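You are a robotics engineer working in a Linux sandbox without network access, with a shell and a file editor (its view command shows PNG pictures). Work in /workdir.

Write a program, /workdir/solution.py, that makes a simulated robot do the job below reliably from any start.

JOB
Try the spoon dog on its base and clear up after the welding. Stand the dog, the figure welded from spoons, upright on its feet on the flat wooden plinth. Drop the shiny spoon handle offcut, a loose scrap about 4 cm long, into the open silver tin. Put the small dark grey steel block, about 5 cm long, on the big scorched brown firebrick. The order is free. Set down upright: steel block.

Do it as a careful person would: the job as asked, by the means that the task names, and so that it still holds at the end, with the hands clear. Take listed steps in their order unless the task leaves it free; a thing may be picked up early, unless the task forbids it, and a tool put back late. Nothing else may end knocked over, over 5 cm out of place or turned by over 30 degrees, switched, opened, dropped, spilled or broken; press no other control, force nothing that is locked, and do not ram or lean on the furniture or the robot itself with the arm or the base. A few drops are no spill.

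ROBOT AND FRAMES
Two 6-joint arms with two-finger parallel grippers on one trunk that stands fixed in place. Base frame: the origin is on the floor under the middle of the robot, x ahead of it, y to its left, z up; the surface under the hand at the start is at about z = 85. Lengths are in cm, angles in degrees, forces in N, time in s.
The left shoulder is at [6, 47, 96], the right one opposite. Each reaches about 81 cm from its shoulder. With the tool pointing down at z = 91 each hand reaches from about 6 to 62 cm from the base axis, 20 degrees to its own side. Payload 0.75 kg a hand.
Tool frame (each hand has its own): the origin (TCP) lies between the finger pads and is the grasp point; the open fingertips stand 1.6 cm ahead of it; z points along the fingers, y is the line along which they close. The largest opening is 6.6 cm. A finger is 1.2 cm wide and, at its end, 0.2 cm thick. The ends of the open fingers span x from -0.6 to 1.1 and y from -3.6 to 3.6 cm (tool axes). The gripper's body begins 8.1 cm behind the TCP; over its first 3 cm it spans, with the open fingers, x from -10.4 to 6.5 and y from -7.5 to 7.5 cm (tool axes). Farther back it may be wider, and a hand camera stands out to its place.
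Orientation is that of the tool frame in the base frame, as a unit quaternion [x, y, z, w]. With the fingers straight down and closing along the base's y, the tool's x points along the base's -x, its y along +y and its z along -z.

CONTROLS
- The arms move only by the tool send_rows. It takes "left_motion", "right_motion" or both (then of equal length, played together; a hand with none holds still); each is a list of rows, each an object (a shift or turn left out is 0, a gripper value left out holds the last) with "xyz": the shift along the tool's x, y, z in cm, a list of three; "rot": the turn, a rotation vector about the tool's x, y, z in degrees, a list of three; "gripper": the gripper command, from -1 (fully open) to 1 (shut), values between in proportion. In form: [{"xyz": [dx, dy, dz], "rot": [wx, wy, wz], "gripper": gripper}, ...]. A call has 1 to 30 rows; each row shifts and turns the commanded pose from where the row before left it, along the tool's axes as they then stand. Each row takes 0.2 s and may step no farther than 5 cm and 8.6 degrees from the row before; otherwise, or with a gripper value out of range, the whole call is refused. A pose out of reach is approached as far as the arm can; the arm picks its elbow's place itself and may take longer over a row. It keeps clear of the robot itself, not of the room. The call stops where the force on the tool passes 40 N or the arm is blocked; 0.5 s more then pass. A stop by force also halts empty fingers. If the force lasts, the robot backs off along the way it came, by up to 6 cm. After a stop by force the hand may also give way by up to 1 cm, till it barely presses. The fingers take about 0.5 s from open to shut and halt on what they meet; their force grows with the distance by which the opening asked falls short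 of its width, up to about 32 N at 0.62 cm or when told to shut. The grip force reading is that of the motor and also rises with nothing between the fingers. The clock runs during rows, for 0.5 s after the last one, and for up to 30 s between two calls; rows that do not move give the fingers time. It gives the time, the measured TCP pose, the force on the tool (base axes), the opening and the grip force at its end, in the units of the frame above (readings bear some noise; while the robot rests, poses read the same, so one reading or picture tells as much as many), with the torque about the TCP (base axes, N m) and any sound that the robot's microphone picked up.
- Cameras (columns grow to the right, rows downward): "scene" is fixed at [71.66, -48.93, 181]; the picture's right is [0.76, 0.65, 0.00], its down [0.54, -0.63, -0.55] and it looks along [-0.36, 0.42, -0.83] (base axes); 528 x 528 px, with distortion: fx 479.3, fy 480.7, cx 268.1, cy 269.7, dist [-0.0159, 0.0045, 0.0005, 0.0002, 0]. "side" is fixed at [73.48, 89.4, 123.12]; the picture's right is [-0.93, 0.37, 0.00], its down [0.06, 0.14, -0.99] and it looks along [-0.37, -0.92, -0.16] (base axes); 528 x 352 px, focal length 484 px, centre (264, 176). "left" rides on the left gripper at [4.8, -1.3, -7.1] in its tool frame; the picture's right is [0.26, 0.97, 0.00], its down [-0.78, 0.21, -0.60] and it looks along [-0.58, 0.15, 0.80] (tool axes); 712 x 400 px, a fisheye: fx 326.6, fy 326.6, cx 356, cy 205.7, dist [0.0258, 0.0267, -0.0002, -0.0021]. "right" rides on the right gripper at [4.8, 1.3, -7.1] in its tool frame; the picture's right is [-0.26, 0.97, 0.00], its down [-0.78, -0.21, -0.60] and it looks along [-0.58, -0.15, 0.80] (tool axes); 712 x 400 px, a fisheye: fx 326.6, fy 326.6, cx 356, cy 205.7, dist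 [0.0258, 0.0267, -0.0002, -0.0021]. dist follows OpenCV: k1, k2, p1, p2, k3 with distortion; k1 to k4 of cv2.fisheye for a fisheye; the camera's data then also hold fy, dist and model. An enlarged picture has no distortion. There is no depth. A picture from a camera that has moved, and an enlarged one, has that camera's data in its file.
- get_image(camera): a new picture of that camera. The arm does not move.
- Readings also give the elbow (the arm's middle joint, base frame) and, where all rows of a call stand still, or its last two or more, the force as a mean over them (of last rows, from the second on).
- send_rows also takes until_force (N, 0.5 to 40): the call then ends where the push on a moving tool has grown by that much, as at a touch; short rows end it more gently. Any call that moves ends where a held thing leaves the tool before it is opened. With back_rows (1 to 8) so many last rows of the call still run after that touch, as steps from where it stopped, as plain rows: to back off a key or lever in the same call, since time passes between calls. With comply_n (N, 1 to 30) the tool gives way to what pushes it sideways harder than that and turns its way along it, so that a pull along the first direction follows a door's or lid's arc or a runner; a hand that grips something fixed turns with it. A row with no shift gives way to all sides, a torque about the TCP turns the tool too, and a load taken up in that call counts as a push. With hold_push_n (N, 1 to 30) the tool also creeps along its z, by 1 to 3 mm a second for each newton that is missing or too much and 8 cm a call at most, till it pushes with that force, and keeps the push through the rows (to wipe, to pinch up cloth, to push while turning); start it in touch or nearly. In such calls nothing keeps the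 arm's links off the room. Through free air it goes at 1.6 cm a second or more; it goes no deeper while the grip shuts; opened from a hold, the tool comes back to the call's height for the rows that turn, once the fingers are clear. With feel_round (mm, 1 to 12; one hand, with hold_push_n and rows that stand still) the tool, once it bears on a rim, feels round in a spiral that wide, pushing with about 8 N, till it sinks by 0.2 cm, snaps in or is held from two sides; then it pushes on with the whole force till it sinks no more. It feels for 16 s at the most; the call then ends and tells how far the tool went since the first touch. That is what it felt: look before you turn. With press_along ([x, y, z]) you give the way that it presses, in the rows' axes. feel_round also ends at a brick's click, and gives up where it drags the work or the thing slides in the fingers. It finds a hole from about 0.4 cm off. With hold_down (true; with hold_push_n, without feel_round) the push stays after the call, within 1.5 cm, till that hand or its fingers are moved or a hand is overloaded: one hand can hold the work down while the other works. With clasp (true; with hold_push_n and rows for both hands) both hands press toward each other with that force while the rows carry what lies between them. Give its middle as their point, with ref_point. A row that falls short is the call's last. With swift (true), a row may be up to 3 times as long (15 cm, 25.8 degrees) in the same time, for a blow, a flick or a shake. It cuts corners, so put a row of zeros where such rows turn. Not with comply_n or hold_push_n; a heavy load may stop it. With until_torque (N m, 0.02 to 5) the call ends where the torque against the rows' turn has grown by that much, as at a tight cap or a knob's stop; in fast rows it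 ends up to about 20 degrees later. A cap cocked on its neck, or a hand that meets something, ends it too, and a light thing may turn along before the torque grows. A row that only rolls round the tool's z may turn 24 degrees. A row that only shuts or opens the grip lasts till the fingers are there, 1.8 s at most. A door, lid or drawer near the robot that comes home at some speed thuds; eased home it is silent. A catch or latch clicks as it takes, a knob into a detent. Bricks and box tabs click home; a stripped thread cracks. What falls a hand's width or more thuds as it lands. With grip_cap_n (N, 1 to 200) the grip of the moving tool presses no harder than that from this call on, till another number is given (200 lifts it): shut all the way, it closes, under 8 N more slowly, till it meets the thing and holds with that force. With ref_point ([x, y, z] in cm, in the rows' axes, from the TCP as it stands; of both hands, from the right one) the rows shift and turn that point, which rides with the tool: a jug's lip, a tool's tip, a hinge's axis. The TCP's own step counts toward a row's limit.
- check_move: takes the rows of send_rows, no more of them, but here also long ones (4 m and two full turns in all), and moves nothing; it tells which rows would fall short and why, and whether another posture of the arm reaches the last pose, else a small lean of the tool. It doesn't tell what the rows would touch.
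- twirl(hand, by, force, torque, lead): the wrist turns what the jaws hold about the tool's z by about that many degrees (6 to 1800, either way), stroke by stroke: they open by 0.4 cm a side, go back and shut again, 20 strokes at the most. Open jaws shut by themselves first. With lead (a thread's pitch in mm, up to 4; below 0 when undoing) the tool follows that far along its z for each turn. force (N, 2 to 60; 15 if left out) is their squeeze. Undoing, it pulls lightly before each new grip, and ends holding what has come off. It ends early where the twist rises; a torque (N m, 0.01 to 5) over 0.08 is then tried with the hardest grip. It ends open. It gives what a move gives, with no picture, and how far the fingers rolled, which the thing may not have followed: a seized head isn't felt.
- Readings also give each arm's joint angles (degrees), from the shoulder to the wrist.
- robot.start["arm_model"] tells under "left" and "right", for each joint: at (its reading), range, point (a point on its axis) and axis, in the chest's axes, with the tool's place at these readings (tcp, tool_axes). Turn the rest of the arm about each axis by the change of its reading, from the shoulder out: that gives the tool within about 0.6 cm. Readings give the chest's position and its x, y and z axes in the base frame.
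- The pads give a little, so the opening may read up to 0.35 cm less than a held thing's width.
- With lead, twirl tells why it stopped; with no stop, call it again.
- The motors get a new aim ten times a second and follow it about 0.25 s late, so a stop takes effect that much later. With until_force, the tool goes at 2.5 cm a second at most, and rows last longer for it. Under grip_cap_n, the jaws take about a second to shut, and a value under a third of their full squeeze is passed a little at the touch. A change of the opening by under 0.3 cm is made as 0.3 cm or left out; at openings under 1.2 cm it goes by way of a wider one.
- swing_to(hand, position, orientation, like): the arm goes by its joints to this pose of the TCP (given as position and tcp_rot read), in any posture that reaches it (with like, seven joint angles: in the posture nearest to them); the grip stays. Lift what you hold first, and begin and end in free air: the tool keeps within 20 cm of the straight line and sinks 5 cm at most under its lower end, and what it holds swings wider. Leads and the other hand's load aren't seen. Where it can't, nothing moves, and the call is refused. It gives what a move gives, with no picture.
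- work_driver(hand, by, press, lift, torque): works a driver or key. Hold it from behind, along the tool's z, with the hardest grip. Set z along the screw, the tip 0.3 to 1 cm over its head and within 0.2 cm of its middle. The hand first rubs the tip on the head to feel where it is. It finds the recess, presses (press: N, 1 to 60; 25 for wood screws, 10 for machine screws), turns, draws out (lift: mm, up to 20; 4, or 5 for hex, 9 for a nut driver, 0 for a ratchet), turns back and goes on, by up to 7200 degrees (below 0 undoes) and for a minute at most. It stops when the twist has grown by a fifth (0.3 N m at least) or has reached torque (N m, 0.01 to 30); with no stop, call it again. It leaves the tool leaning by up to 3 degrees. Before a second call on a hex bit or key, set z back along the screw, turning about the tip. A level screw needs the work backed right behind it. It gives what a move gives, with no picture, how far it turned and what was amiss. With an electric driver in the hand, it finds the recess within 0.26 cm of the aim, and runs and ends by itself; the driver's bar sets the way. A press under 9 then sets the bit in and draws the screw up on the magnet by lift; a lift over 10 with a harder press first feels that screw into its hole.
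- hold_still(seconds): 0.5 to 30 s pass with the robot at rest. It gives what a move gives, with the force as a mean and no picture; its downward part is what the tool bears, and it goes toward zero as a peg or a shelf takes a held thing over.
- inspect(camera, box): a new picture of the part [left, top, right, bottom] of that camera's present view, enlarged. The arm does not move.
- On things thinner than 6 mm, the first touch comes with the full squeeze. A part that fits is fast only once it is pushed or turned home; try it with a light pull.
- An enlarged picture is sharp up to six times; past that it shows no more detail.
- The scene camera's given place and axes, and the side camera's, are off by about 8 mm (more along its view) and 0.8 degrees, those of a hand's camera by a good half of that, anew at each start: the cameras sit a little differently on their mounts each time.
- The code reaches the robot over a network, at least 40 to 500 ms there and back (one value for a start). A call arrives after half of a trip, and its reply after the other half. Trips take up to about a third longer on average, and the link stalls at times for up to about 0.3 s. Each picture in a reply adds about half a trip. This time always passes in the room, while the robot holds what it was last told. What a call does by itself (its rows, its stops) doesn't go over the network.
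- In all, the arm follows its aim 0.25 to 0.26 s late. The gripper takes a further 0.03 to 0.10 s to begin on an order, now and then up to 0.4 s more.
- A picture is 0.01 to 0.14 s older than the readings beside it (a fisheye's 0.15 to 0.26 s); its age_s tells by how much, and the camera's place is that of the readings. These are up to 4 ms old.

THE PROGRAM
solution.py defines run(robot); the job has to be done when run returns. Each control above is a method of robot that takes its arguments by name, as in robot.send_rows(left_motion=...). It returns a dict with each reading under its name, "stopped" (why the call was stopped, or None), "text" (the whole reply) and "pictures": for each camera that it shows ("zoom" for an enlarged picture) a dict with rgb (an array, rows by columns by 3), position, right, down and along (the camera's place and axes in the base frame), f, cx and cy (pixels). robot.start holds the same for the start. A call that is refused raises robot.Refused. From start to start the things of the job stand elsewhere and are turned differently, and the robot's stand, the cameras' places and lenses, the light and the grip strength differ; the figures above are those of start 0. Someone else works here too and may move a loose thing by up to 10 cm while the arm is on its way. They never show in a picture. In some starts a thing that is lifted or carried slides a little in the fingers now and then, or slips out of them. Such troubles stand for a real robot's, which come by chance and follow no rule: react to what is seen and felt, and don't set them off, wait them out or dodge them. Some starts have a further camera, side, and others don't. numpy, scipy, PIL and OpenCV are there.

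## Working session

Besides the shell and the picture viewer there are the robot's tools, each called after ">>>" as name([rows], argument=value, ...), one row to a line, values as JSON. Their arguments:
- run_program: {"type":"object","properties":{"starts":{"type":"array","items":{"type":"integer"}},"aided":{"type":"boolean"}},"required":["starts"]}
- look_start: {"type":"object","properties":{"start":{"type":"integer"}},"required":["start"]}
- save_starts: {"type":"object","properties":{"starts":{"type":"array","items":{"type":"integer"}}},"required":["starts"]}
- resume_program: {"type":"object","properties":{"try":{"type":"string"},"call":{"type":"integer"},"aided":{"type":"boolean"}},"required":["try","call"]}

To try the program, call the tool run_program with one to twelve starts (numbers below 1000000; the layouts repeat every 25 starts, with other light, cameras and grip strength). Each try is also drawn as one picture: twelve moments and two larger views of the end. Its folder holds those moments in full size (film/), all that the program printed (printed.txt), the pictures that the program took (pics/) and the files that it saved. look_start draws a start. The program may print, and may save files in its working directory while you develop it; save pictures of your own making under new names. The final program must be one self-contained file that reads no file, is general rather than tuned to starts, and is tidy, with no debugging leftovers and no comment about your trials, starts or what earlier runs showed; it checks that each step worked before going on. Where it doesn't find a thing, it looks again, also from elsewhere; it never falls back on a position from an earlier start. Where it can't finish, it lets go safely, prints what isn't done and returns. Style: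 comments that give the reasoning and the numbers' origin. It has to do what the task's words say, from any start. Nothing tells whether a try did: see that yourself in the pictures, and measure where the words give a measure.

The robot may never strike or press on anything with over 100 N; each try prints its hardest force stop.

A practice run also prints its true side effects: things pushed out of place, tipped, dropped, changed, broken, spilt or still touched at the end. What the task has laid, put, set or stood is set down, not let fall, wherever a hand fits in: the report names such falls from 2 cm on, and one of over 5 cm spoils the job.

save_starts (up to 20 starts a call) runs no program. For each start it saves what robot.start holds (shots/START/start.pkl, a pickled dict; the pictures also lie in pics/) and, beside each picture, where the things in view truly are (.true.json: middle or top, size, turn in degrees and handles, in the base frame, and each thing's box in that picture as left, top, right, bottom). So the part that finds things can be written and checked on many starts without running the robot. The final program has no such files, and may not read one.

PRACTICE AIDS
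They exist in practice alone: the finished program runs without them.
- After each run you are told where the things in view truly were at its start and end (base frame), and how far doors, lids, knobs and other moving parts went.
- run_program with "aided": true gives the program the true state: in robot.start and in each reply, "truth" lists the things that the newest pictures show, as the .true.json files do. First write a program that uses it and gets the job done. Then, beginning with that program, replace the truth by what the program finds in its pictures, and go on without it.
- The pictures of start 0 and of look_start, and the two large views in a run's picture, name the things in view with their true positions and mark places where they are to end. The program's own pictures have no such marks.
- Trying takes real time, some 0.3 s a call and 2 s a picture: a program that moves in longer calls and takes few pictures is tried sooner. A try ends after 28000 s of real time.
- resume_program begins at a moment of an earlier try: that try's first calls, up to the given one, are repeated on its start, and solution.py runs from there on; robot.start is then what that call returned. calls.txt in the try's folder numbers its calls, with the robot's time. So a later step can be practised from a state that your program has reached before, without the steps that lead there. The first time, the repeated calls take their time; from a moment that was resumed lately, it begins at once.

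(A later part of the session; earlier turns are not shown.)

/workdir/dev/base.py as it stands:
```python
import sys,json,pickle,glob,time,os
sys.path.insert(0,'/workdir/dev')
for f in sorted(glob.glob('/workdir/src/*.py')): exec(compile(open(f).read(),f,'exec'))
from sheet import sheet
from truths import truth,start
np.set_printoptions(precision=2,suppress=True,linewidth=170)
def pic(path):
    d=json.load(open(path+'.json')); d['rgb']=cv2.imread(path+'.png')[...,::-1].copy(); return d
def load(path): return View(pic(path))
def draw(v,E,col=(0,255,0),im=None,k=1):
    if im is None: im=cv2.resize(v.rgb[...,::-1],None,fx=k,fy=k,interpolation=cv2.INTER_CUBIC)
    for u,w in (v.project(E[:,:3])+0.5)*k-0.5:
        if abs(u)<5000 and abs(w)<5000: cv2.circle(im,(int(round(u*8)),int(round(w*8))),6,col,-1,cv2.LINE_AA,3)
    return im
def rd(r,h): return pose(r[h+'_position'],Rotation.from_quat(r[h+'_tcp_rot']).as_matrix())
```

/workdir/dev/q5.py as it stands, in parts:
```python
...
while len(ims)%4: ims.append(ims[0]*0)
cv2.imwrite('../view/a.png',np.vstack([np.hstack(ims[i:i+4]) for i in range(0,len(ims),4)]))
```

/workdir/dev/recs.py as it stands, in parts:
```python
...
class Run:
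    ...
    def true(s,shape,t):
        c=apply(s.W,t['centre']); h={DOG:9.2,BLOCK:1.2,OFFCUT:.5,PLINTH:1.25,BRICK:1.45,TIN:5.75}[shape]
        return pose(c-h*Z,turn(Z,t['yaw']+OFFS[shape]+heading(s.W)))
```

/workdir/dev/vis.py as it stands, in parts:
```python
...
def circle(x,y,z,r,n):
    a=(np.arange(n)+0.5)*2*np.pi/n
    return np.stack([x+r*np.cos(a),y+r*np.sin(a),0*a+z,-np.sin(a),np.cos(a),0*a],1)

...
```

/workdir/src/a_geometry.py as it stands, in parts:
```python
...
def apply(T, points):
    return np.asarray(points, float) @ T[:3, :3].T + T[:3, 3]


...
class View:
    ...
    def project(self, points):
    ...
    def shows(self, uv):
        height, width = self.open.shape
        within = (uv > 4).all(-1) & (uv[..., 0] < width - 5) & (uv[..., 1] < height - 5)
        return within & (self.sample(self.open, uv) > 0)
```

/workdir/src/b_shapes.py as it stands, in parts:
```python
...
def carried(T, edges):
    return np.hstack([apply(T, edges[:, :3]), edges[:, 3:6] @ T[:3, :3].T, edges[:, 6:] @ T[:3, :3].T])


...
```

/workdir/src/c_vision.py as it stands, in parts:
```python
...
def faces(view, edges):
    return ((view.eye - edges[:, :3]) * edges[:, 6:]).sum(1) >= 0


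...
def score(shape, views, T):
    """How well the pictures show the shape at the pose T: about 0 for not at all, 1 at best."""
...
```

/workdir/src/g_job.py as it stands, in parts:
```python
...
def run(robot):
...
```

>>> run_program(starts=[202,203,204,206,209,210,211,214], aided=true)

```text
start 202: the program ran to its end; ended at 207 s after 89 calls; force stops 0; side effects: none; picture: runs/030_start202/film.png
truly, at the start (base frame, cm): spoon dog middle [43.6, 7.8, 96.2], turned -152.0 degrees; wooden plinth middle [34.4, -16.0, 88.2], turned 1.0 degrees; spoon handle offcut middle [30.4, 29.5, 87.5], turned -112.0 degrees; quench tin middle [66.0, 7.4, 90.7], turned -114.0 degrees; steel block middle [25.7, 12.4, 88.2], turned -164.0 degrees; scorched firebrick middle [41.9, 26.8, 88.5], turned -90.0 degrees; lamp arm middle [51.0, -60.4, 120.1], turned to 0.0 degrees (shut 0.0, open 35.0); earth clamp lever middle [26.3, 40.0, 89.8], turned to -1.0 degrees (shut 0.0, open 22.0); earth clamp middle [26.3, 39.6, 86.2], turned -90.0 degrees; bent spoon leg middle [37.6, 49.5, 91.1], turned -110.0 degrees; bent spoon leg middle [32.9, 56.7, 91.1], turned -80.0 degrees; welding plate middle [38.8, 4.7, 86.0], turned -90.0 degrees; pliers middle [49.8, 46.1, 85.8], turned 90.0 degrees; broken firebrick middle [59.9, 41.0, 86.5], turned -90.0 degrees
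truly, at the end (base frame, cm): spoon dog middle [35.3, -14.1, 98.7], turned -171.0 degrees; wooden plinth middle [34.4, -16.0, 88.2], turned 1.0 degrees; spoon handle offcut middle [63.4, 5.9, 85.9], turned 132.0 degrees; quench tin middle [66.0, 7.4, 90.7], turned -114.0 degrees; steel block middle [44.1, 27.4, 91.1], turned -151.0 degrees; scorched firebrick middle [41.9, 26.8, 88.5], turned -90.0 degrees; earth clamp lever middle [26.3, 40.0, 89.8], turned to -1.0 degrees (shut 0.0, open 22.0); bent spoon leg middle [37.6, 49.5, 91.1], turned -110.0 degrees; bent spoon leg middle [32.9, 56.7, 91.1], turned -80.0 degrees; earth clamp middle [26.3, 39.6, 86.2], turned -90.0 degrees; lamp arm middle [51.0, -60.4, 120.1], turned to 0.0 degrees (shut 0.0, open 35.0); pliers middle [49.8, 46.1, 85.8], turned 90.0 degrees; lamp button middle [48.6, -61.2, 86.6], slid to -0.0 (shut 0.0, open 0.4)
truly, parts that move: lamp arm turns from 0 (shut) to 35 (open) degrees: 0 at the start, 0 to 0 on the way, 0 at the end; earth clamp lever turns from 0 (shut) to 22 (open) degrees: -1 at the start, -1 to -1 on the way, -1 at the end; lamp button slides from 0 (shut) to 4 (open) mm: -0 at the start, -0 to -0 on the way, -0 at the end; lamp head turns from 0 (shut) to 60 (open) degrees: 0 at the start, 0 to 0 on the way, 0 at the end; top bench drawer slides from 0 (shut) to 380 (open) mm: 0 at the start, 0 to 0 on the way, 0 at the end; tape hook slides from 0 (shut) to 70 (open) mm: -0 at the start, -0 to -0 on the way, -0 at the end
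spoon dog to the plinth: done
steel block to the firebrick: done
offcut to the tin: done

start 203: the program ran to its end; ended at 276 s after 97 calls; force stops 0; side effects: none; picture: runs/030_start203/film.png
truly, at the start (base frame, cm): spoon dog middle [43.6, -12.2, 96.2], turned -152.0 degrees; wooden plinth middle [34.2, -37.9, 88.2], turned -6.0 degrees; spoon handle offcut middle [30.4, 9.5, 87.5], turned -112.0 degrees; quench tin middle [71.5, -13.1, 90.7], turned -126.0 degrees; steel block middle [26.4, -16.0, 88.2], turned 42.0 degrees; scorched firebrick middle [41.9, 6.8, 88.5], turned -90.0 degrees; bent spoon leg middle [32.9, 36.7, 91.1], turned -80.0 degrees; teaspoon middle [31.5, 51.0, 85.4], turned -90.0 degrees; teaspoon middle [39.9, 48.5, 85.4], turned -93.0 degrees; bent spoon leg middle [37.6, 29.5, 91.1], turned -110.0 degrees; welding plate middle [38.8, -15.3, 86.0], turned -90.0 degrees; teaspoon middle [44.6, 48.0, 85.4], turned -86.0 degrees; spoon handle middle [34.1, 62.5, 85.4], turned to 0.0 degrees (shut 0.0, open 90.0); spoon handle middle [39.2, 61.5, 85.4], turned to 0.0 degrees (shut 0.0, open 90.0); spoon handle middle [44.8, 61.5, 85.4], turned to 0.0 degrees (shut 0.0, open 90.0); earth clamp lever middle [26.3, 20.0, 89.8], turned to -1.0 degrees (shut 0.0, open 22.0)
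truly, at the end (base frame, cm): spoon dog middle [34.9, -37.7, 98.7], turned 172.0 degrees; wooden plinth middle [34.2, -37.9, 88.2], turned -6.0 degrees; quench tin middle [71.5, -13.1, 90.7], turned -126.0 degrees; steel block middle [43.9, 7.3, 91.1], turned 90.0 degrees; scorched firebrick middle [41.9, 6.8, 88.5], turned -90.0 degrees; bent spoon leg middle [32.9, 36.7, 91.1], turned -80.0 degrees; teaspoon middle [31.5, 51.0, 85.4], turned -90.0 degrees; teaspoon middle [39.9, 48.5, 85.4], turned -93.0 degrees; bent spoon leg middle [37.6, 29.5, 91.1], turned -110.0 degrees; teaspoon middle [44.6, 48.0, 85.4], turned -86.0 degrees; earth clamp lever middle [26.3, 20.0, 89.8], turned to -1.0 degrees (shut 0.0, open 22.0); earth clamp middle [26.3, 19.6, 86.2], turned -90.0 degrees; lamp head middle [23.8, -66.7, 149.3], turned to 0.0 degrees (shut 0.0, open 60.0); welding torch middle [54.0, 48.6, 86.4], turned -90.0 degrees; lamp arm middle [51.0, -80.4, 120.1], turned to 0.0 degrees (shut 0.0, open 35.0); pliers middle [49.8, 26.1, 85.8], turned 90.0 degrees
truly, parts that move: spoon handle turns from 0 (shut) to 90 (open) degrees: 0 at the start, 0 to 0 on the way, 0 at the end; spoon handle turns from 0 (shut) to 90 (open) degrees: 0 at the start, 0 to 0 on the way, 0 at the end; spoon handle turns from 0 (shut) to 90 (open) degrees: 0 at the start, 0 to 0 on the way, 0 at the end; earth clamp lever turns from 0 (shut) to 22 (open) degrees: -1 at the start, -1 to -1 on the way, -1 at the end; lamp head turns from 0 (shut) to 60 (open) degrees: 0 at the start, 0 to 0 on the way, 0 at the end; lamp arm turns from 0 (shut) to 35 (open) degrees: 0 at the start, 0 to 0 on the way, 0 at the end; spoon handle turns from 0 (shut) to 90 (open) degrees: 0 at the start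, 0 to 0 on the way, 0 at the end; tape hook slides from 0 (shut) to 70 (open) mm: -0 at the start, -0 to -0 on the way, -0 at the end
spoon dog to the plinth: done
steel block to the firebrick: done
offcut to the tin: done

start 204: the program ran to its end; ended at 249 s after 89 calls; force stops 0; side effects: none; picture: runs/030_start204/film.png
truly, at the start (base frame, cm): spoon dog middle [43.6, 12.8, 96.2], turned -152.0 degrees; wooden plinth middle [38.0, -7.9, 88.2], turned -176.0 degrees; spoon handle offcut middle [30.4, 34.5, 87.5], turned -112.0 degrees; quench tin middle [71.6, 14.7, 90.7], turned 132.0 degrees; steel block middle [27.5, 18.1, 88.2], turned -8.0 degrees; scorched firebrick middle [41.9, 31.8, 88.5], turned -90.0 degrees; lamp arm middle [51.0, -55.4, 120.1], turned to 0.0 degrees (shut 0.0, open 35.0); earth clamp lever middle [26.3, 45.0, 89.8], turned to -1.0 degrees (shut 0.0, open 22.0); earth clamp middle [26.3, 44.6, 86.2], turned -90.0 degrees; lamp head middle [23.8, -41.7, 149.3], turned to 0.0 degrees (shut 0.0, open 60.0); lamp button middle [48.6, -56.2, 86.6], slid to -0.0 (shut 0.0, open 0.4); bent spoon leg middle [37.6, 54.5, 91.1], turned -110.0 degrees; welding plate middle [38.8, 9.7, 86.0], turned -90.0 degrees; bent spoon leg middle [32.9, 61.7, 91.1], turned -80.0 degrees; pliers middle [49.8, 51.1, 85.8], turned 90.0 degrees; broken firebrick middle [59.9, 46.0, 86.5], turned -90.0 degrees
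truly, at the end (base frame, cm): spoon dog middle [38.6, -6.1, 98.7], turned -164.0 degrees; wooden plinth middle [38.0, -7.9, 88.2], turned -176.0 degrees; spoon handle offcut middle [69.1, 12.5, 85.9], turned 120.0 degrees; quench tin middle [71.6, 14.7, 90.7], turned 132.0 degrees; steel block middle [43.9, 32.4, 91.1], turned 29.0 degrees; scorched firebrick middle [41.9, 31.8, 88.5], turned -90.0 degrees; earth clamp lever middle [26.3, 45.0, 89.8], turned to -1.0 degrees (shut 0.0, open 22.0); earth clamp middle [26.3, 44.6, 86.2], turned -90.0 degrees; bent spoon leg middle [37.6, 54.5, 91.1], turned -110.0 degrees; lamp arm middle [51.0, -55.4, 120.1], turned to 0.0 degrees (shut 0.0, open 35.0); bent spoon leg middle [32.9, 61.7, 91.1], turned -80.0 degrees; lamp head middle [23.8, -41.7, 149.3], turned to 0.0 degrees (shut 0.0, open 60.0); lamp button middle [48.6, -56.2, 86.6], slid to -0.0 (shut 0.0, open 0.4); pliers middle [49.8, 51.1, 85.8], turned 90.0 degrees
truly, parts that move: lamp arm turns from 0 (shut) to 35 (open) degrees: 0 at the start, 0 to 0 on the way, 0 at the end; earth clamp lever turns from 0 (shut) to 22 (open) degrees: -1 at the start, -1 to -1 on the way, -1 at the end; lamp head turns from 0 (shut) to 60 (open) degrees: 0 at the start, 0 to 0 on the way, 0 at the end; lamp button slides from 0 (shut) to 4 (open) mm: -0 at the start, -0 to -0 on the way, -0 at the end; top bench drawer slides from 0 (shut) to 380 (open) mm: 0 at the start, 0 to 0 on the way, 0 at the end
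spoon dog to the plinth: done
steel block to the firebrick: done
offcut to the tin: done

start 206: the program ran to its end; ended at 236 s after 92 calls; force stops 0; side effects: none; picture: runs/030_start206/film.png
truly, at the start (base frame, cm): spoon dog middle [43.6, 7.8, 96.2], turned -152.0 degrees; wooden plinth middle [35.9, -16.3, 88.2], turned -11.0 degrees; spoon handle offcut middle [30.4, 29.5, 87.5], turned -112.0 degrees; quench tin middle [67.8, 14.3, 90.7], turned -61.0 degrees; steel block middle [25.9, 6.5, 88.2], turned -135.0 degrees; scorched firebrick middle [41.9, 26.8, 88.5], turned -90.0 degrees; lamp arm middle [51.0, -60.4, 120.1], turned to 0.0 degrees (shut 0.0, open 35.0); earth clamp lever middle [26.3, 40.0, 89.8], turned to -1.0 degrees (shut 0.0, open 22.0); earth clamp middle [26.3, 39.6, 86.2], turned -90.0 degrees; welding plate middle [38.8, 4.7, 86.0], turned -90.0 degrees; lamp button middle [48.6, -61.2, 86.6], slid to -0.0 (shut 0.0, open 0.4); bent spoon leg middle [37.6, 49.5, 91.1], turned -110.0 degrees; bent spoon leg middle [32.9, 56.7, 91.1], turned -80.0 degrees; pliers middle [49.8, 46.1, 85.8], turned 90.0 degrees
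truly, at the end (base frame, cm): spoon dog middle [37.0, -14.7, 98.7], turned -177.0 degrees; wooden plinth middle [35.9, -16.3, 88.2], turned -11.0 degrees; spoon handle offcut middle [68.9, 13.1, 85.9], turned 20.0 degrees; quench tin middle [67.9, 14.3, 90.7], turned -61.0 degrees; steel block middle [43.8, 27.4, 91.1], turned -106.0 degrees; scorched firebrick middle [41.9, 26.8, 88.5], turned -90.0 degrees; earth clamp lever middle [26.3, 40.0, 89.8], turned to -1.0 degrees (shut 0.0, open 22.0); bent spoon leg middle [32.9, 56.7, 91.1], turned -80.0 degrees; bent spoon leg middle [37.6, 49.5, 91.1], turned -110.0 degrees; earth clamp middle [26.3, 39.6, 86.2], turned -90.0 degrees; lamp arm middle [51.0, -60.4, 120.1], turned to 0.0 degrees (shut 0.0, open 35.0); pliers middle [49.8, 46.1, 85.8], turned 90.0 degrees; teaspoon middle [39.9, 68.5, 85.4], turned -93.0 degrees; lamp button middle [48.6, -61.2, 86.6], slid to -0.0 (shut 0.0, open 0.4); teaspoon middle [44.6, 68.0, 85.4], turned -86.0 degrees
truly, parts that move: lamp arm turns from 0 (shut) to 35 (open) degrees: 0 at the start, 0 to 0 on the way, 0 at the end; earth clamp lever turns from 0 (shut) to 22 (open) degrees: -1 at the start, -1 to -1 on the way, -1 at the end; lamp button slides from 0 (shut) to 4 (open) mm: -0 at the start, -0 to -0 on the way, -0 at the end; lamp head turns from 0 (shut) to 60 (open) degrees: 0 at the start, 0 to 0 on the way, 0 at the end; top bench drawer slides from 0 (shut) to 380 (open) mm: 0 at the start, 0 to 0 on the way, 0 at the end; tape hook slides from 0 (shut) to 70 (open) mm: -0 at the start, -0 to -0 on the way, -0 at the end
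spoon dog to the plinth: done
steel block to the firebrick: done
offcut to the tin: done

start 209: the program ran to its end; ended at 256 s after 112 calls; force stops 0; side effects: none; picture: runs/030_start209/film.png
truly, at the start (base frame, cm): spoon dog middle [43.6, 12.8, 96.2], turned -152.0 degrees; wooden plinth middle [39.5, -8.3, 88.2], turned 166.0 degrees; spoon handle offcut middle [30.4, 34.5, 87.5], turned -112.0 degrees; quench tin middle [66.8, 12.7, 90.7], turned -82.0 degrees; steel block middle [25.5, 25.9, 88.2], turned 27.0 degrees; scorched firebrick middle [41.9, 31.8, 88.5], turned -90.0 degrees; lamp arm middle [51.0, -55.4, 120.1], turned to 0.0 degrees (shut 0.0, open 35.0); earth clamp lever middle [26.3, 45.0, 89.8], turned to -1.0 degrees (shut 0.0, open 22.0); earth clamp middle [26.3, 44.6, 86.2], turned -90.0 degrees; lamp head middle [23.8, -41.7, 149.3], turned to 0.0 degrees (shut 0.0, open 60.0); lamp button middle [48.6, -56.2, 86.6], slid to -0.0 (shut 0.0, open 0.4); bent spoon leg middle [37.6, 54.5, 91.1], turned -110.0 degrees; welding plate middle [38.8, 9.7, 86.0], turned -90.0 degrees; bent spoon leg middle [32.9, 61.7, 91.1], turned -80.0 degrees; pliers middle [49.8, 51.1, 85.8], turned 90.0 degrees; broken firebrick middle [59.9, 46.0, 86.5], turned -90.0 degrees
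truly, at the end (base frame, cm): spoon dog middle [39.2, -4.7, 98.7], turned -160.0 degrees; wooden plinth middle [39.5, -8.3, 88.2], turned 166.0 degrees; spoon handle offcut middle [65.6, 10.4, 85.9], turned 11.0 degrees; quench tin middle [66.8, 12.6, 90.7], turned -82.0 degrees; steel block middle [43.3, 29.3, 91.1], turned 46.0 degrees; scorched firebrick middle [41.4, 28.8, 88.5], turned -89.0 degrees; earth clamp lever middle [26.3, 45.0, 89.8], turned to -1.0 degrees (shut 0.0, open 22.0); earth clamp middle [26.3, 44.6, 86.2], turned -90.0 degrees; lamp arm middle [51.0, -55.4, 120.1], turned to 0.0 degrees (shut 0.0, open 35.0); bent spoon leg middle [37.6, 54.5, 91.1], turned -110.0 degrees; bent spoon leg middle [32.9, 61.7, 91.1], turned -80.0 degrees; lamp head middle [23.8, -41.7, 149.3], turned to 0.0 degrees (shut 0.0, open 60.0); lamp button middle [48.6, -56.2, 86.6], slid to -0.0 (shut 0.0, open 0.4); pliers middle [49.8, 51.1, 85.8], turned 90.0 degrees
truly, parts that move: lamp arm turns from 0 (shut) to 35 (open) degrees: 0 at the start, 0 to 0 on the way, 0 at the end; earth clamp lever turns from 0 (shut) to 22 (open) degrees: -1 at the start, -1 to -1 on the way, -1 at the end; lamp head turns from 0 (shut) to 60 (open) degrees: 0 at the start, 0 to 0 on the way, 0 at the end; lamp button slides from 0 (shut) to 4 (open) mm: -0 at the start, -0 to -0 on the way, -0 at the end; top bench drawer slides from 0 (shut) to 380 (open) mm: 0 at the start, 0 to 0 on the way, 0 at the end
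the firebrick is not where it was
spoon dog to the plinth: done
steel block to the firebrick: done
offcut to the tin: done

start 210: the program ran to its end; ended at 500 s after 148 calls; force stops 0; side effects: none; picture: runs/030_start210/film.png
truly, at the start (base frame, cm): spoon dog middle [43.6, 17.8, 96.2], turned -152.0 degrees; wooden plinth middle [38.5, -7.3, 88.2], turned -177.0 degrees; spoon handle offcut middle [30.4, 39.5, 87.5], turned -112.0 degrees; quench tin middle [74.1, 16.9, 90.7], turned 49.0 degrees; steel block middle [25.1, 24.5, 88.2], turned 163.0 degrees; scorched firebrick middle [41.9, 36.8, 88.5], turned -90.0 degrees; lamp arm middle [51.0, -50.4, 120.1], turned to 0.0 degrees (shut 0.0, open 35.0); earth clamp lever middle [26.3, 50.0, 89.8], turned to -1.0 degrees (shut 0.0, open 22.0); earth clamp middle [26.3, 49.6, 86.2], turned -90.0 degrees; bent spoon leg middle [37.6, 59.5, 91.1], turned -110.0 degrees; lamp button middle [48.6, -51.2, 86.6], slid to -0.0 (shut 0.0, open 0.4); welding plate middle [38.8, 14.7, 86.0], turned -90.0 degrees; pliers middle [49.8, 56.1, 85.8], turned 90.0 degrees; bent spoon leg middle [32.9, 66.7, 91.1], turned -80.0 degrees; broken firebrick middle [59.9, 51.0, 86.5], turned -90.0 degrees
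truly, at the end (base frame, cm): spoon dog middle [39.3, -6.9, 98.7], turned -171.0 degrees; wooden plinth middle [38.5, -7.3, 88.2], turned -177.0 degrees; spoon handle offcut middle [75.6, 15.7, 85.9], turned -135.0 degrees; quench tin middle [74.2, 16.8, 90.7], turned 49.0 degrees; steel block middle [25.1, 24.5, 88.2], turned 163.0 degrees; scorched firebrick middle [41.9, 36.8, 88.5], turned -90.0 degrees; earth clamp lever middle [26.3, 50.0, 89.8], turned to -1.0 degrees (shut 0.0, open 22.0); earth clamp middle [26.3, 49.6, 86.2], turned -90.0 degrees; lamp arm middle [51.0, -50.4, 120.1], turned to 0.0 degrees (shut 0.0, open 35.0); bent spoon leg middle [37.6, 59.5, 91.1], turned -110.0 degrees; bent spoon leg middle [32.9, 66.7, 91.1], turned -80.0 degrees; lamp button middle [48.6, -51.2, 86.6], slid to -0.0 (shut 0.0, open 0.4); pliers middle [49.8, 56.1, 85.8], turned 90.0 degrees
truly, parts that move: lamp arm turns from 0 (shut) to 35 (open) degrees: 0 at the start, 0 to 0 on the way, 0 at the end; earth clamp lever turns from 0 (shut) to 22 (open) degrees: -1 at the start, -1 to -1 on the way, -1 at the end; lamp button slides from 0 (shut) to 4 (open) mm: -0 at the start, -0 to -0 on the way, -0 at the end; lamp head turns from 0 (shut) to 60 (open) degrees: 0 at the start, 0 to 0 on the way, 0 at the end; top bench drawer slides from 0 (shut) to 380 (open) mm: 0 at the start, 0 to 0 on the way, 0 at the end; tape hook slides from 0 (shut) to 70 (open) mm: -0 at the start, -0 to -0 on the way, -0 at the end
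the steel block is nowhere to be seen
the steel block is nowhere to be seen
spoon dog to the plinth: done
steel block to the firebrick: NOT done
offcut to the tin: done

start 211: the program ran to its end; ended at 706 s after 161 calls; force stops 0; side effects: spoon dog was dropped, not set down; picture: runs/030_start211/film.png
truly, at the start (base frame, cm): spoon dog middle [43.6, 17.8, 96.2], turned -152.0 degrees; wooden plinth middle [37.9, -2.4, 88.2], turned 3.0 degrees; spoon handle offcut middle [30.4, 39.5, 87.5], turned -112.0 degrees; quench tin middle [75.3, 24.2, 90.7], turned 86.0 degrees; steel block middle [27.4, 18.6, 88.2], turned 9.0 degrees; scorched firebrick middle [41.9, 36.8, 88.5], turned -90.0 degrees; lamp arm middle [51.0, -50.4, 120.1], turned to 0.0 degrees (shut 0.0, open 35.0); lamp button middle [48.6, -51.2, 86.6], slid to -0.0 (shut 0.0, open 0.4); earth clamp lever middle [26.3, 50.0, 89.8], turned to -1.0 degrees (shut 0.0, open 22.0); earth clamp middle [26.3, 49.6, 86.2], turned -90.0 degrees; bent spoon leg middle [37.6, 59.5, 91.1], turned -110.0 degrees; welding plate middle [38.8, 14.7, 86.0], turned -90.0 degrees
truly, at the end (base frame, cm): spoon dog middle [44.9, -11.6, 93.6], turned 139.0 degrees; wooden plinth middle [37.9, -2.4, 88.2], turned 3.0 degrees; spoon handle offcut middle [74.1, 25.8, 85.9], turned -130.0 degrees; quench tin middle [75.3, 24.2, 90.7], turned 86.0 degrees; steel block middle [43.9, 37.4, 91.1], turned 44.0 degrees; scorched firebrick middle [41.9, 36.8, 88.5], turned -90.0 degrees; earth clamp lever middle [26.3, 50.0, 89.8], turned to -1.0 degrees (shut 0.0, open 22.0); lamp arm middle [51.0, -50.4, 120.1], turned to 0.0 degrees (shut 0.0, open 35.0); earth clamp middle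 [26.3, 49.6, 86.2], turned -90.0 degrees; bent spoon leg middle [37.6, 59.5, 91.1], turned -110.0 degrees; bent spoon leg middle [32.9, 66.7, 91.1], turned -80.0 degrees; lamp button middle [48.6, -51.2, 86.6], slid to -0.0 (shut 0.0, open 0.4); pliers middle [49.8, 56.1, 85.8], turned 90.0 degrees; broken firebrick middle [59.9, 51.0, 86.5], turned -90.0 degrees; welding plate middle [38.8, 14.7, 86.0], turned -90.0 degrees
truly, parts that move: lamp arm turns from 0 (shut) to 35 (open) degrees: 0 at the start, 0 to 0 on the way, 0 at the end; lamp button slides from 0 (shut) to 4 (open) mm: -0 at the start, -0 to -0 on the way, -0 at the end; earth clamp lever turns from 0 (shut) to 22 (open) degrees: -1 at the start, -1 to -1 on the way, -1 at the end; lamp head turns from 0 (shut) to 60 (open) degrees: 0 at the start, 0 to 0 on the way, 0 at the end; tape hook slides from 0 (shut) to 70 (open) mm: -0 at the start, -0 to -0 on the way, -0 at the end
the spoon dog is not where it should be
the spoon dog is nowhere to be seen
the spoon dog is nowhere to be seen
spoon dog to the plinth: NOT done
steel block to the firebrick: done
offcut to the tin: done

start 214: the program ran to its end; ended at 249 s after 105 calls; force stops 0; side effects: none; picture: runs/030_start214/film.png
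truly, at the start (base frame, cm): spoon dog middle [48.6, 12.8, 96.2], turned -152.0 degrees; wooden plinth middle [38.6, -12.2, 88.2], turned 166.0 degrees; spoon handle offcut middle [35.4, 34.5, 87.5], turned -112.0 degrees; quench tin middle [73.8, 18.2, 90.7], turned -126.0 degrees; steel block middle [31.3, 10.5, 88.2], turned -131.0 degrees; scorched firebrick middle [46.9, 31.8, 88.5], turned -90.0 degrees; lamp arm middle [56.0, -55.4, 120.1], turned to 0.0 degrees (shut 0.0, open 35.0); earth clamp lever middle [31.3, 45.0, 89.8], turned to -1.0 degrees (shut 0.0, open 22.0); earth clamp middle [31.3, 44.6, 86.2], turned -90.0 degrees; lamp button middle [53.6, -56.2, 86.6], slid to -0.0 (shut 0.0, open 0.4); bent spoon leg middle [42.6, 54.5, 91.1], turned -110.0 degrees; welding plate middle [43.8, 9.7, 86.0], turned -90.0 degrees; bent spoon leg middle [37.9, 61.7, 91.1], turned -80.0 degrees
truly, at the end (base frame, cm): spoon dog middle [39.8, -10.6, 98.7], turned -179.0 degrees; wooden plinth middle [38.6, -12.2, 88.2], turned 166.0 degrees; spoon handle offcut middle [74.7, 15.4, 85.9], turned 8.0 degrees; quench tin middle [73.8, 18.2, 90.7], turned -126.0 degrees; steel block middle [48.9, 32.5, 91.1], turned -90.0 degrees; scorched firebrick middle [46.9, 31.8, 88.5], turned -90.0 degrees; earth clamp lever middle [31.3, 45.0, 89.8], turned to -1.0 degrees (shut 0.0, open 22.0); earth clamp middle [31.3, 44.6, 86.2], turned -90.0 degrees; bent spoon leg middle [42.6, 54.5, 91.1], turned -110.0 degrees; bent spoon leg middle [37.9, 61.7, 91.1], turned -80.0 degrees; lamp arm middle [56.0, -55.4, 120.1], turned to 0.0 degrees (shut 0.0, open 35.0); lamp button middle [53.6, -56.2, 86.6], slid to -0.0 (shut 0.0, open 0.4); pliers middle [54.8,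 51.1, 85.8], turned 90.0 degrees; teaspoon middle [44.9, 73.5, 85.4], turned -93.0 degrees
truly, parts that move: lamp arm turns from 0 (shut) to 35 (open) degrees: 0 at the start, 0 to 0 on the way, 0 at the end; earth clamp lever turns from 0 (shut) to 22 (open) degrees: -1 at the start, -1 to -1 on the way, -1 at the end; lamp button slides from 0 (shut) to 4 (open) mm: -0 at the start, -0 to -0 on the way, -0 at the end; lamp head turns from 0 (shut) to 60 (open) degrees: 0 at the start, 0 to 0 on the way, 0 at the end; top bench drawer slides from 0 (shut) to 380 (open) mm: 0 at the start, 0 to 0 on the way, 0 at the end; tape hook slides from 0 (shut) to 70 (open) mm: -0 at the start, -0 to -0 on the way, -0 at the end
the steel block is not where it was
spoon dog to the plinth: done
steel block to the firebrick: done
offcut to the tin: done
```

```bash
cd /workdir; sed 's/  */ /g' runs/030_start210/out.txt | grep -E "seek steel|TROUBLE" | cut -c1-150 | head -16;  sed 's/  */ /g' runs/030_start211/out.txt | awk '/PLAN spoon dog/{p=1} p' | cut -c1-210 | head -34
```

```text
[13] seek steel block False 0.39 2nd 0.34 [25.29 23.47 87. ] 74 | true [25.09 23.48 88.2 ] yaw -106 tilt 0
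[70] seek steel block False 0.41 2nd 0.39 [ 61.37 -17.84 85. ] 67 | true [25.09 23.48 88.2 ] yaw -106 tilt 0
[72] seek steel block False 0.35 2nd 0.34 [44.54 43.35 89.88] 157 | true [25.09 23.48 88.2 ] yaw -106 tilt 0
[75] seek steel block False 0.38 2nd 0.35 [25.3 23.47 87. ] 74 | true [25.09 23.48 88.2 ] yaw -106 tilt 0
[77] seek steel block False 0.35 2nd 0.35 [42.08 42.75 89.88] 54 | true [25.09 23.48 88.2 ] yaw -106 tilt 0
[80] seek steel block False 0.35 2nd 0.35 [25.27 23.44 87. ] 74 | true [25.09 23.48 88.2 ] yaw -106 tilt 0
[83] seek steel block False 0.37 2nd 0.35 [25.3 23.48 87. ] 74 | true [25.09 23.48 88.2 ] yaw -106 tilt 0
[85] seek steel block False 0.35 2nd 0.35 [42.08 42.75 89.88] 54 | true [25.09 23.48 88.2 ] yaw -106 tilt 0
[87] seek steel block False 0.39 2nd 0.36 [30.27 -1.51 87. ] 5 | true [25.09 23.48 88.2 ] yaw -106 tilt 0
[90] seek steel block False 0.35 2nd 0.34 [44.53 43.35 89.88] 157 | true [25.09 23.48 88.2 ] yaw -106 tilt 0
[93] seek steel block False 0.34 2nd 0.32 [28.9 43.69 85. ] 179 | true [25.09 23.48 88.2 ] yaw -106 tilt 0
[95] seek steel block False 0.26 2nd 0.25 [ 52.52 -12.13 89.49] 43 | true [25.09 23.48 88.2 ] yaw -106 tilt 0
[97] seek steel block False 0.35 2nd 0.35 [50.03 -0.33 87. ] 6 | true [25.09 23.48 88.2 ] yaw -106 tilt 0
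[99] seek steel block False 0.34 2nd 0.32 [28.9 43.69 85. ] -1 | true [25.09 23.48 88.2 ] yaw -106 tilt 0
[99] TROUBLE the steel block is nowhere to be seen
[112] seek steel block False 0.42 2nd 0.36 [ 61.36 -17.85 85. ] 67 | true [25.09 23.48 88.2 ] yaw -106 tilt 0
[13] PLAN spoon dog left dir-80 camhead dip1 cost 3.4 last [34.71 -0.98 99.34]
[14] open [ 22.73 31.92 113.36]
[16] travel left True [ 36. 24. 100.] [None, None, None, 49] left 0.3 gap 3.6
[17] look left (367, 484) NO FIX
[18] seek plinth False 0.31 2nd 0.29 [36.21 -1.82 87. ] 4 | true [35.66 -1.7 88.2 ] yaw 3 tilt 0
[18] seek spoon dog True 0.34 2nd 0.12 [41.32 18.37 86.99] 29 | true [41.27 18.52 96.2 ] yaw 28 tilt 0
[19] move True left [-0.05 0.11 -0.03] 0.5
[20] look left (367, 484) NO FIX
[21] seek spoon dog True 0.33 2nd 0.11 [41.37 18.39 87.03] 30 | true [41.27 18.52 96.2 ] yaw 28 tilt 0
[22] move True left [-0.06 0. 0.12] 0.3
[23] look left (367, 484) NO FIX
[24] seek spoon dog True 0.36 2nd 0.15 [41.42 18.34 87.08] 30 | true [41.27 18.52 96.2 ] yaw 28 tilt 0
[25] shut gap 0.18 28.0
[26] travel left True [ 35. -1. 102.] [48] left 1.1 gap 0.18
[27] look left (4, 10) NO FIX
[28] in fingers 0.51 [37.11 -2.08 91.79] pitch -7.8 roll 1.7 chg [ 0.37 -0.71 0.44] [ 0.4 0.5 -0.2] | true [ 35.26 -2. 100.2 ] yaw 2 tilt 9
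[30] STOP [] stopped in row 4 (left hand): the held thing left the tool; the commanded pose is now the measured one
[30] move False left [-0.19 -0.07 0.09] 0.4
[31] look left (4, 10) NO FIX
[32] in fingers 0.17 NONE | true [ 42.7 -10.87 93.6 ] yaw -41 tilt 54
[32] TROUBLE the spoon dog is not where it should be
[33] open [ 34.58 -0.07 100.89]
[36] travel left True [ 24. 47. 114.] [None, None, None, 55] left 0.2 gap 3.6
[42] seek spoon dog False 0.26 2nd 0.26 [29.3 -1.07 95.12] -167 lean 100 | true [ 42.7 -10.87 93.6 ] yaw -41 tilt 54
[43] travel right True [ 26. -7. 113.] [53, 53, 53, 55] left 0.4 gap 6.6
[44] look right (690, 786) [-0.36 -0.02 -0.02] [-0.1 0.1 0.4]
[44] seek spoon dog False 0.25 2nd 0.24 [24.98 0.09 94.85] -158 lean 97 | true [ 42.7 -10.87 93.6 ] yaw -41 tilt 54
[45] travel right True [ 21. -3. 113.] [19, 20, 19, 18] left 0.1 gap 6.6
[46] seek spoon dog False 0.22 2nd 0.19 [24.69 -0.39 94.69] -156 lean 97 | true [ 42.7 -10.87 93.6 ] yaw -41 tilt 54
[47] travel right True [ 24. -47. 114.] [50, 52] left 0.3 gap 6.6
[48] travel left True [ 35. 7. 113.] [46, 48] left 0.4 gap 3.6
[49] look left (499, 583) [-0.37 0.08 -0.34] [ 0.1 -0.3 -0. ]
[49] seek spoon dog False 0.27 2nd 0.24 [24.62 -0.54 94.5 ] -155 lean 95 | true [ 42.7 -10.87 93.6 ] yaw -41 tilt 54
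[50] travel left True [ 24. 47. 114.] [46, 48] left 0.4 gap 3.6
```

```bash
cd /workdir/dev && cat > q7.py <<'E'
# draw the fitted shape on both views of seek/fingers records: q7.py SHAPE run:call ...
from recs import *
ims=[]; shape=eval(sys.argv[1]); S=int(os.environ.get('S',420))
for spec in sys.argv[2:]:
    d,n=spec.split(':'); run=Run(d)
    r=[r for r in run.rec if r[0] in('seek','fingers') and r[1]==shape.name and max(p[0] for p in r[2])==int(n)][0]
    T=r[5] if r[0]=='fingers' else (r[5].get(shape.name) if r[7] else run.true(shape,r[6]))
    views=run.views(r[2]); views=[v for v in views if v.shows(v.project(apply(T,shape.body))).mean()>.2]
    for v in views[-int(os.environ.get('N',2)):]:
        im=v.rgb[...,::-1].copy(); im[v.open==0]=(im[v.open==0]*.7+np.array([0,0,50])).astype(np.uint8)
        E=carried(T,shape.edges); E=E[faces(v,E)]; uv=v.project(E[:,:3]); u=uv.clip(0,v.open.shape[::-1]); c=(u.min(0)+u.max(0))/2; rad=max(30,np.ptp(u,axis=0).max()*(1.5 if shape.small else .55)); k=S/(2*rad)
        M=np.array([[k,0,S/2-k*c[0]],[0,k,S/2-k*c[1]]]); im=cv2.warpAffine(im,M,(S,S),flags=cv2.INTER_CUBIC)
        for u in uv@M[:,:2].T+M[:,2]: cv2.circle(im,tuple(u.astype(int)),1,(0,255,0),-1)
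        cv2.putText(im,f'{spec[4:]} {score(shape,[v],T):.2f}',(4,16),0,.5,(0,255,255),1); ims.append(im)
C=int(os.environ.get('C',3))
while len(ims)%C: ims.append(ims[0]*0)
cv2.imwrite('../view/a.png',np.vstack([np.hstack(ims[i:i+C]) for i in range(0,len(ims),C)]))
E
python3 q7.py DOG 030_start211:18 030_start211:24 030_start211:28
```

```text
(no output)
```

View /workdir/view/a.png

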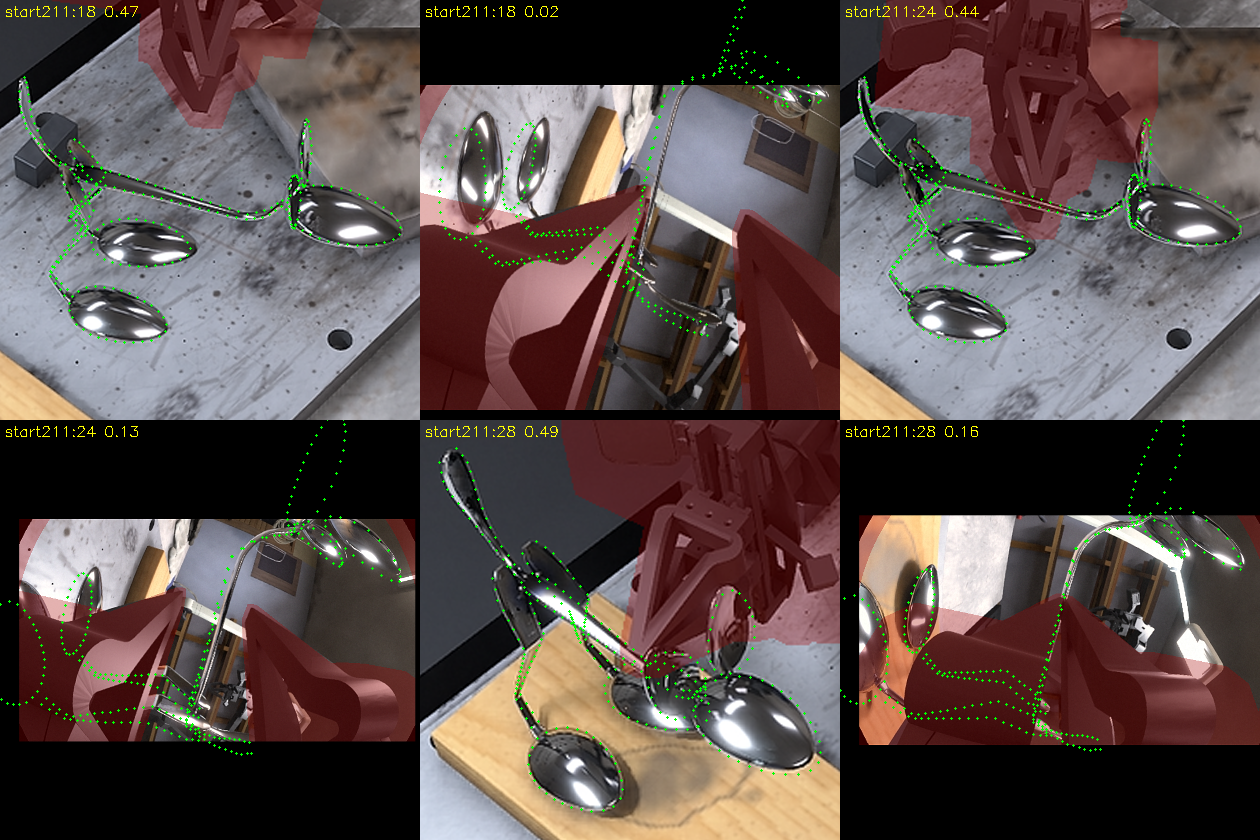

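```bash
cd /workdir/dev && N=4 C=4 S=330 python3 q7.py BLOCK 030_start210:13 030_start210:75; cd ..; python3 - <<'E'
import re,glob
# NO FIX at the first look of each small thing's take
for d in sorted(glob.glob('/workdir/runs/02[5-9]_*')+glob.glob('/workdir/runs/030_*')):
    L=open(d+'/out.txt').read().split('\n'); out=[]
    for i,l in enumerate(L):
        if 'PLAN' in l and 'dog' not in l:
            seg=[]
            for m in L[i+1:]:
                if 'shut gap' in m or 'PLAN' in m: break
                seg.append(m)
            n=sum('NO FIX' in m for m in seg); k=sum(' move ' in m for m in seg)+1
            if n: out.append((' '.join(l.split()[2:7]),n,k))
    if out: print(d[-12:],out)
E
```

```text
/025_start11 [('offcut left az180 roll0 tilt-15', 1, 3)]
/025_start14 [('offcut left az180 roll0 tilt-15', 1, 3)]
s/025_start2 [('offcut left az-0 roll-9 tilt-0', 3, 5)]
/025_start21 [('offcut right az-0 roll-9 tilt15', 1, 3)]
s/025_start3 [('steel block left az-0 roll0', 1, 3)]
s/025_start9 [('offcut left az180 roll0 tilt-15', 1, 3)]
026_start110 [('offcut left az180 roll0 tilt-15', 1, 3)]
026_start113 [('offcut right az-0 roll-9 tilt15', 1, 3)]
026_start115 [('offcut left az180 roll0 tilt-15', 1, 3)]
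026_start116 [('offcut right az-0 roll-9 tilt15', 1, 3)]
026_start120 [('offcut left az-0 roll-9 tilt-0', 1, 5)]
026_start122 [('offcut left az-0 roll-9 tilt-0', 1, 3)]
026_start123 [('offcut left az180 roll0 tilt-15', 1, 3)]
s/028_start0 [('offcut right az-0 roll-9 tilt15', 1, 3)]
s/028_start1 [('offcut left az180 roll-9 tilt-15', 1, 3)]
s/028_start7 [('offcut left az180 roll9 tilt15', 1, 3), ('offcut left az-0 roll-9 tilt-15', 1, 3)]
s/028_start8 [('offcut left az180 roll9 tilt30', 1, 3), ('offcut left az180 roll9 tilt15', 1, 3)]
s/029_start0 [('offcut right az-0 roll-9 tilt15', 2, 4)]
s/029_start1 [('offcut left az180 roll-9 tilt-15', 1, 3)]
/029_start13 [('offcut right az180 roll0 tilt-0', 1, 3)]
/029_start15 [('offcut left az180 roll9 tilt15', 2, 3)]
s/029_start8 [('offcut left az-0 roll9 tilt-0', 1, 3)]
030_start209 [('offcut left az180 roll0 tilt-0', 1, 3)]
030_start210 [('offcut left az180 roll0 tilt-15', 1, 3)]
030_start214 [('offcut left az-0 roll9 tilt15', 1, 3)]
```

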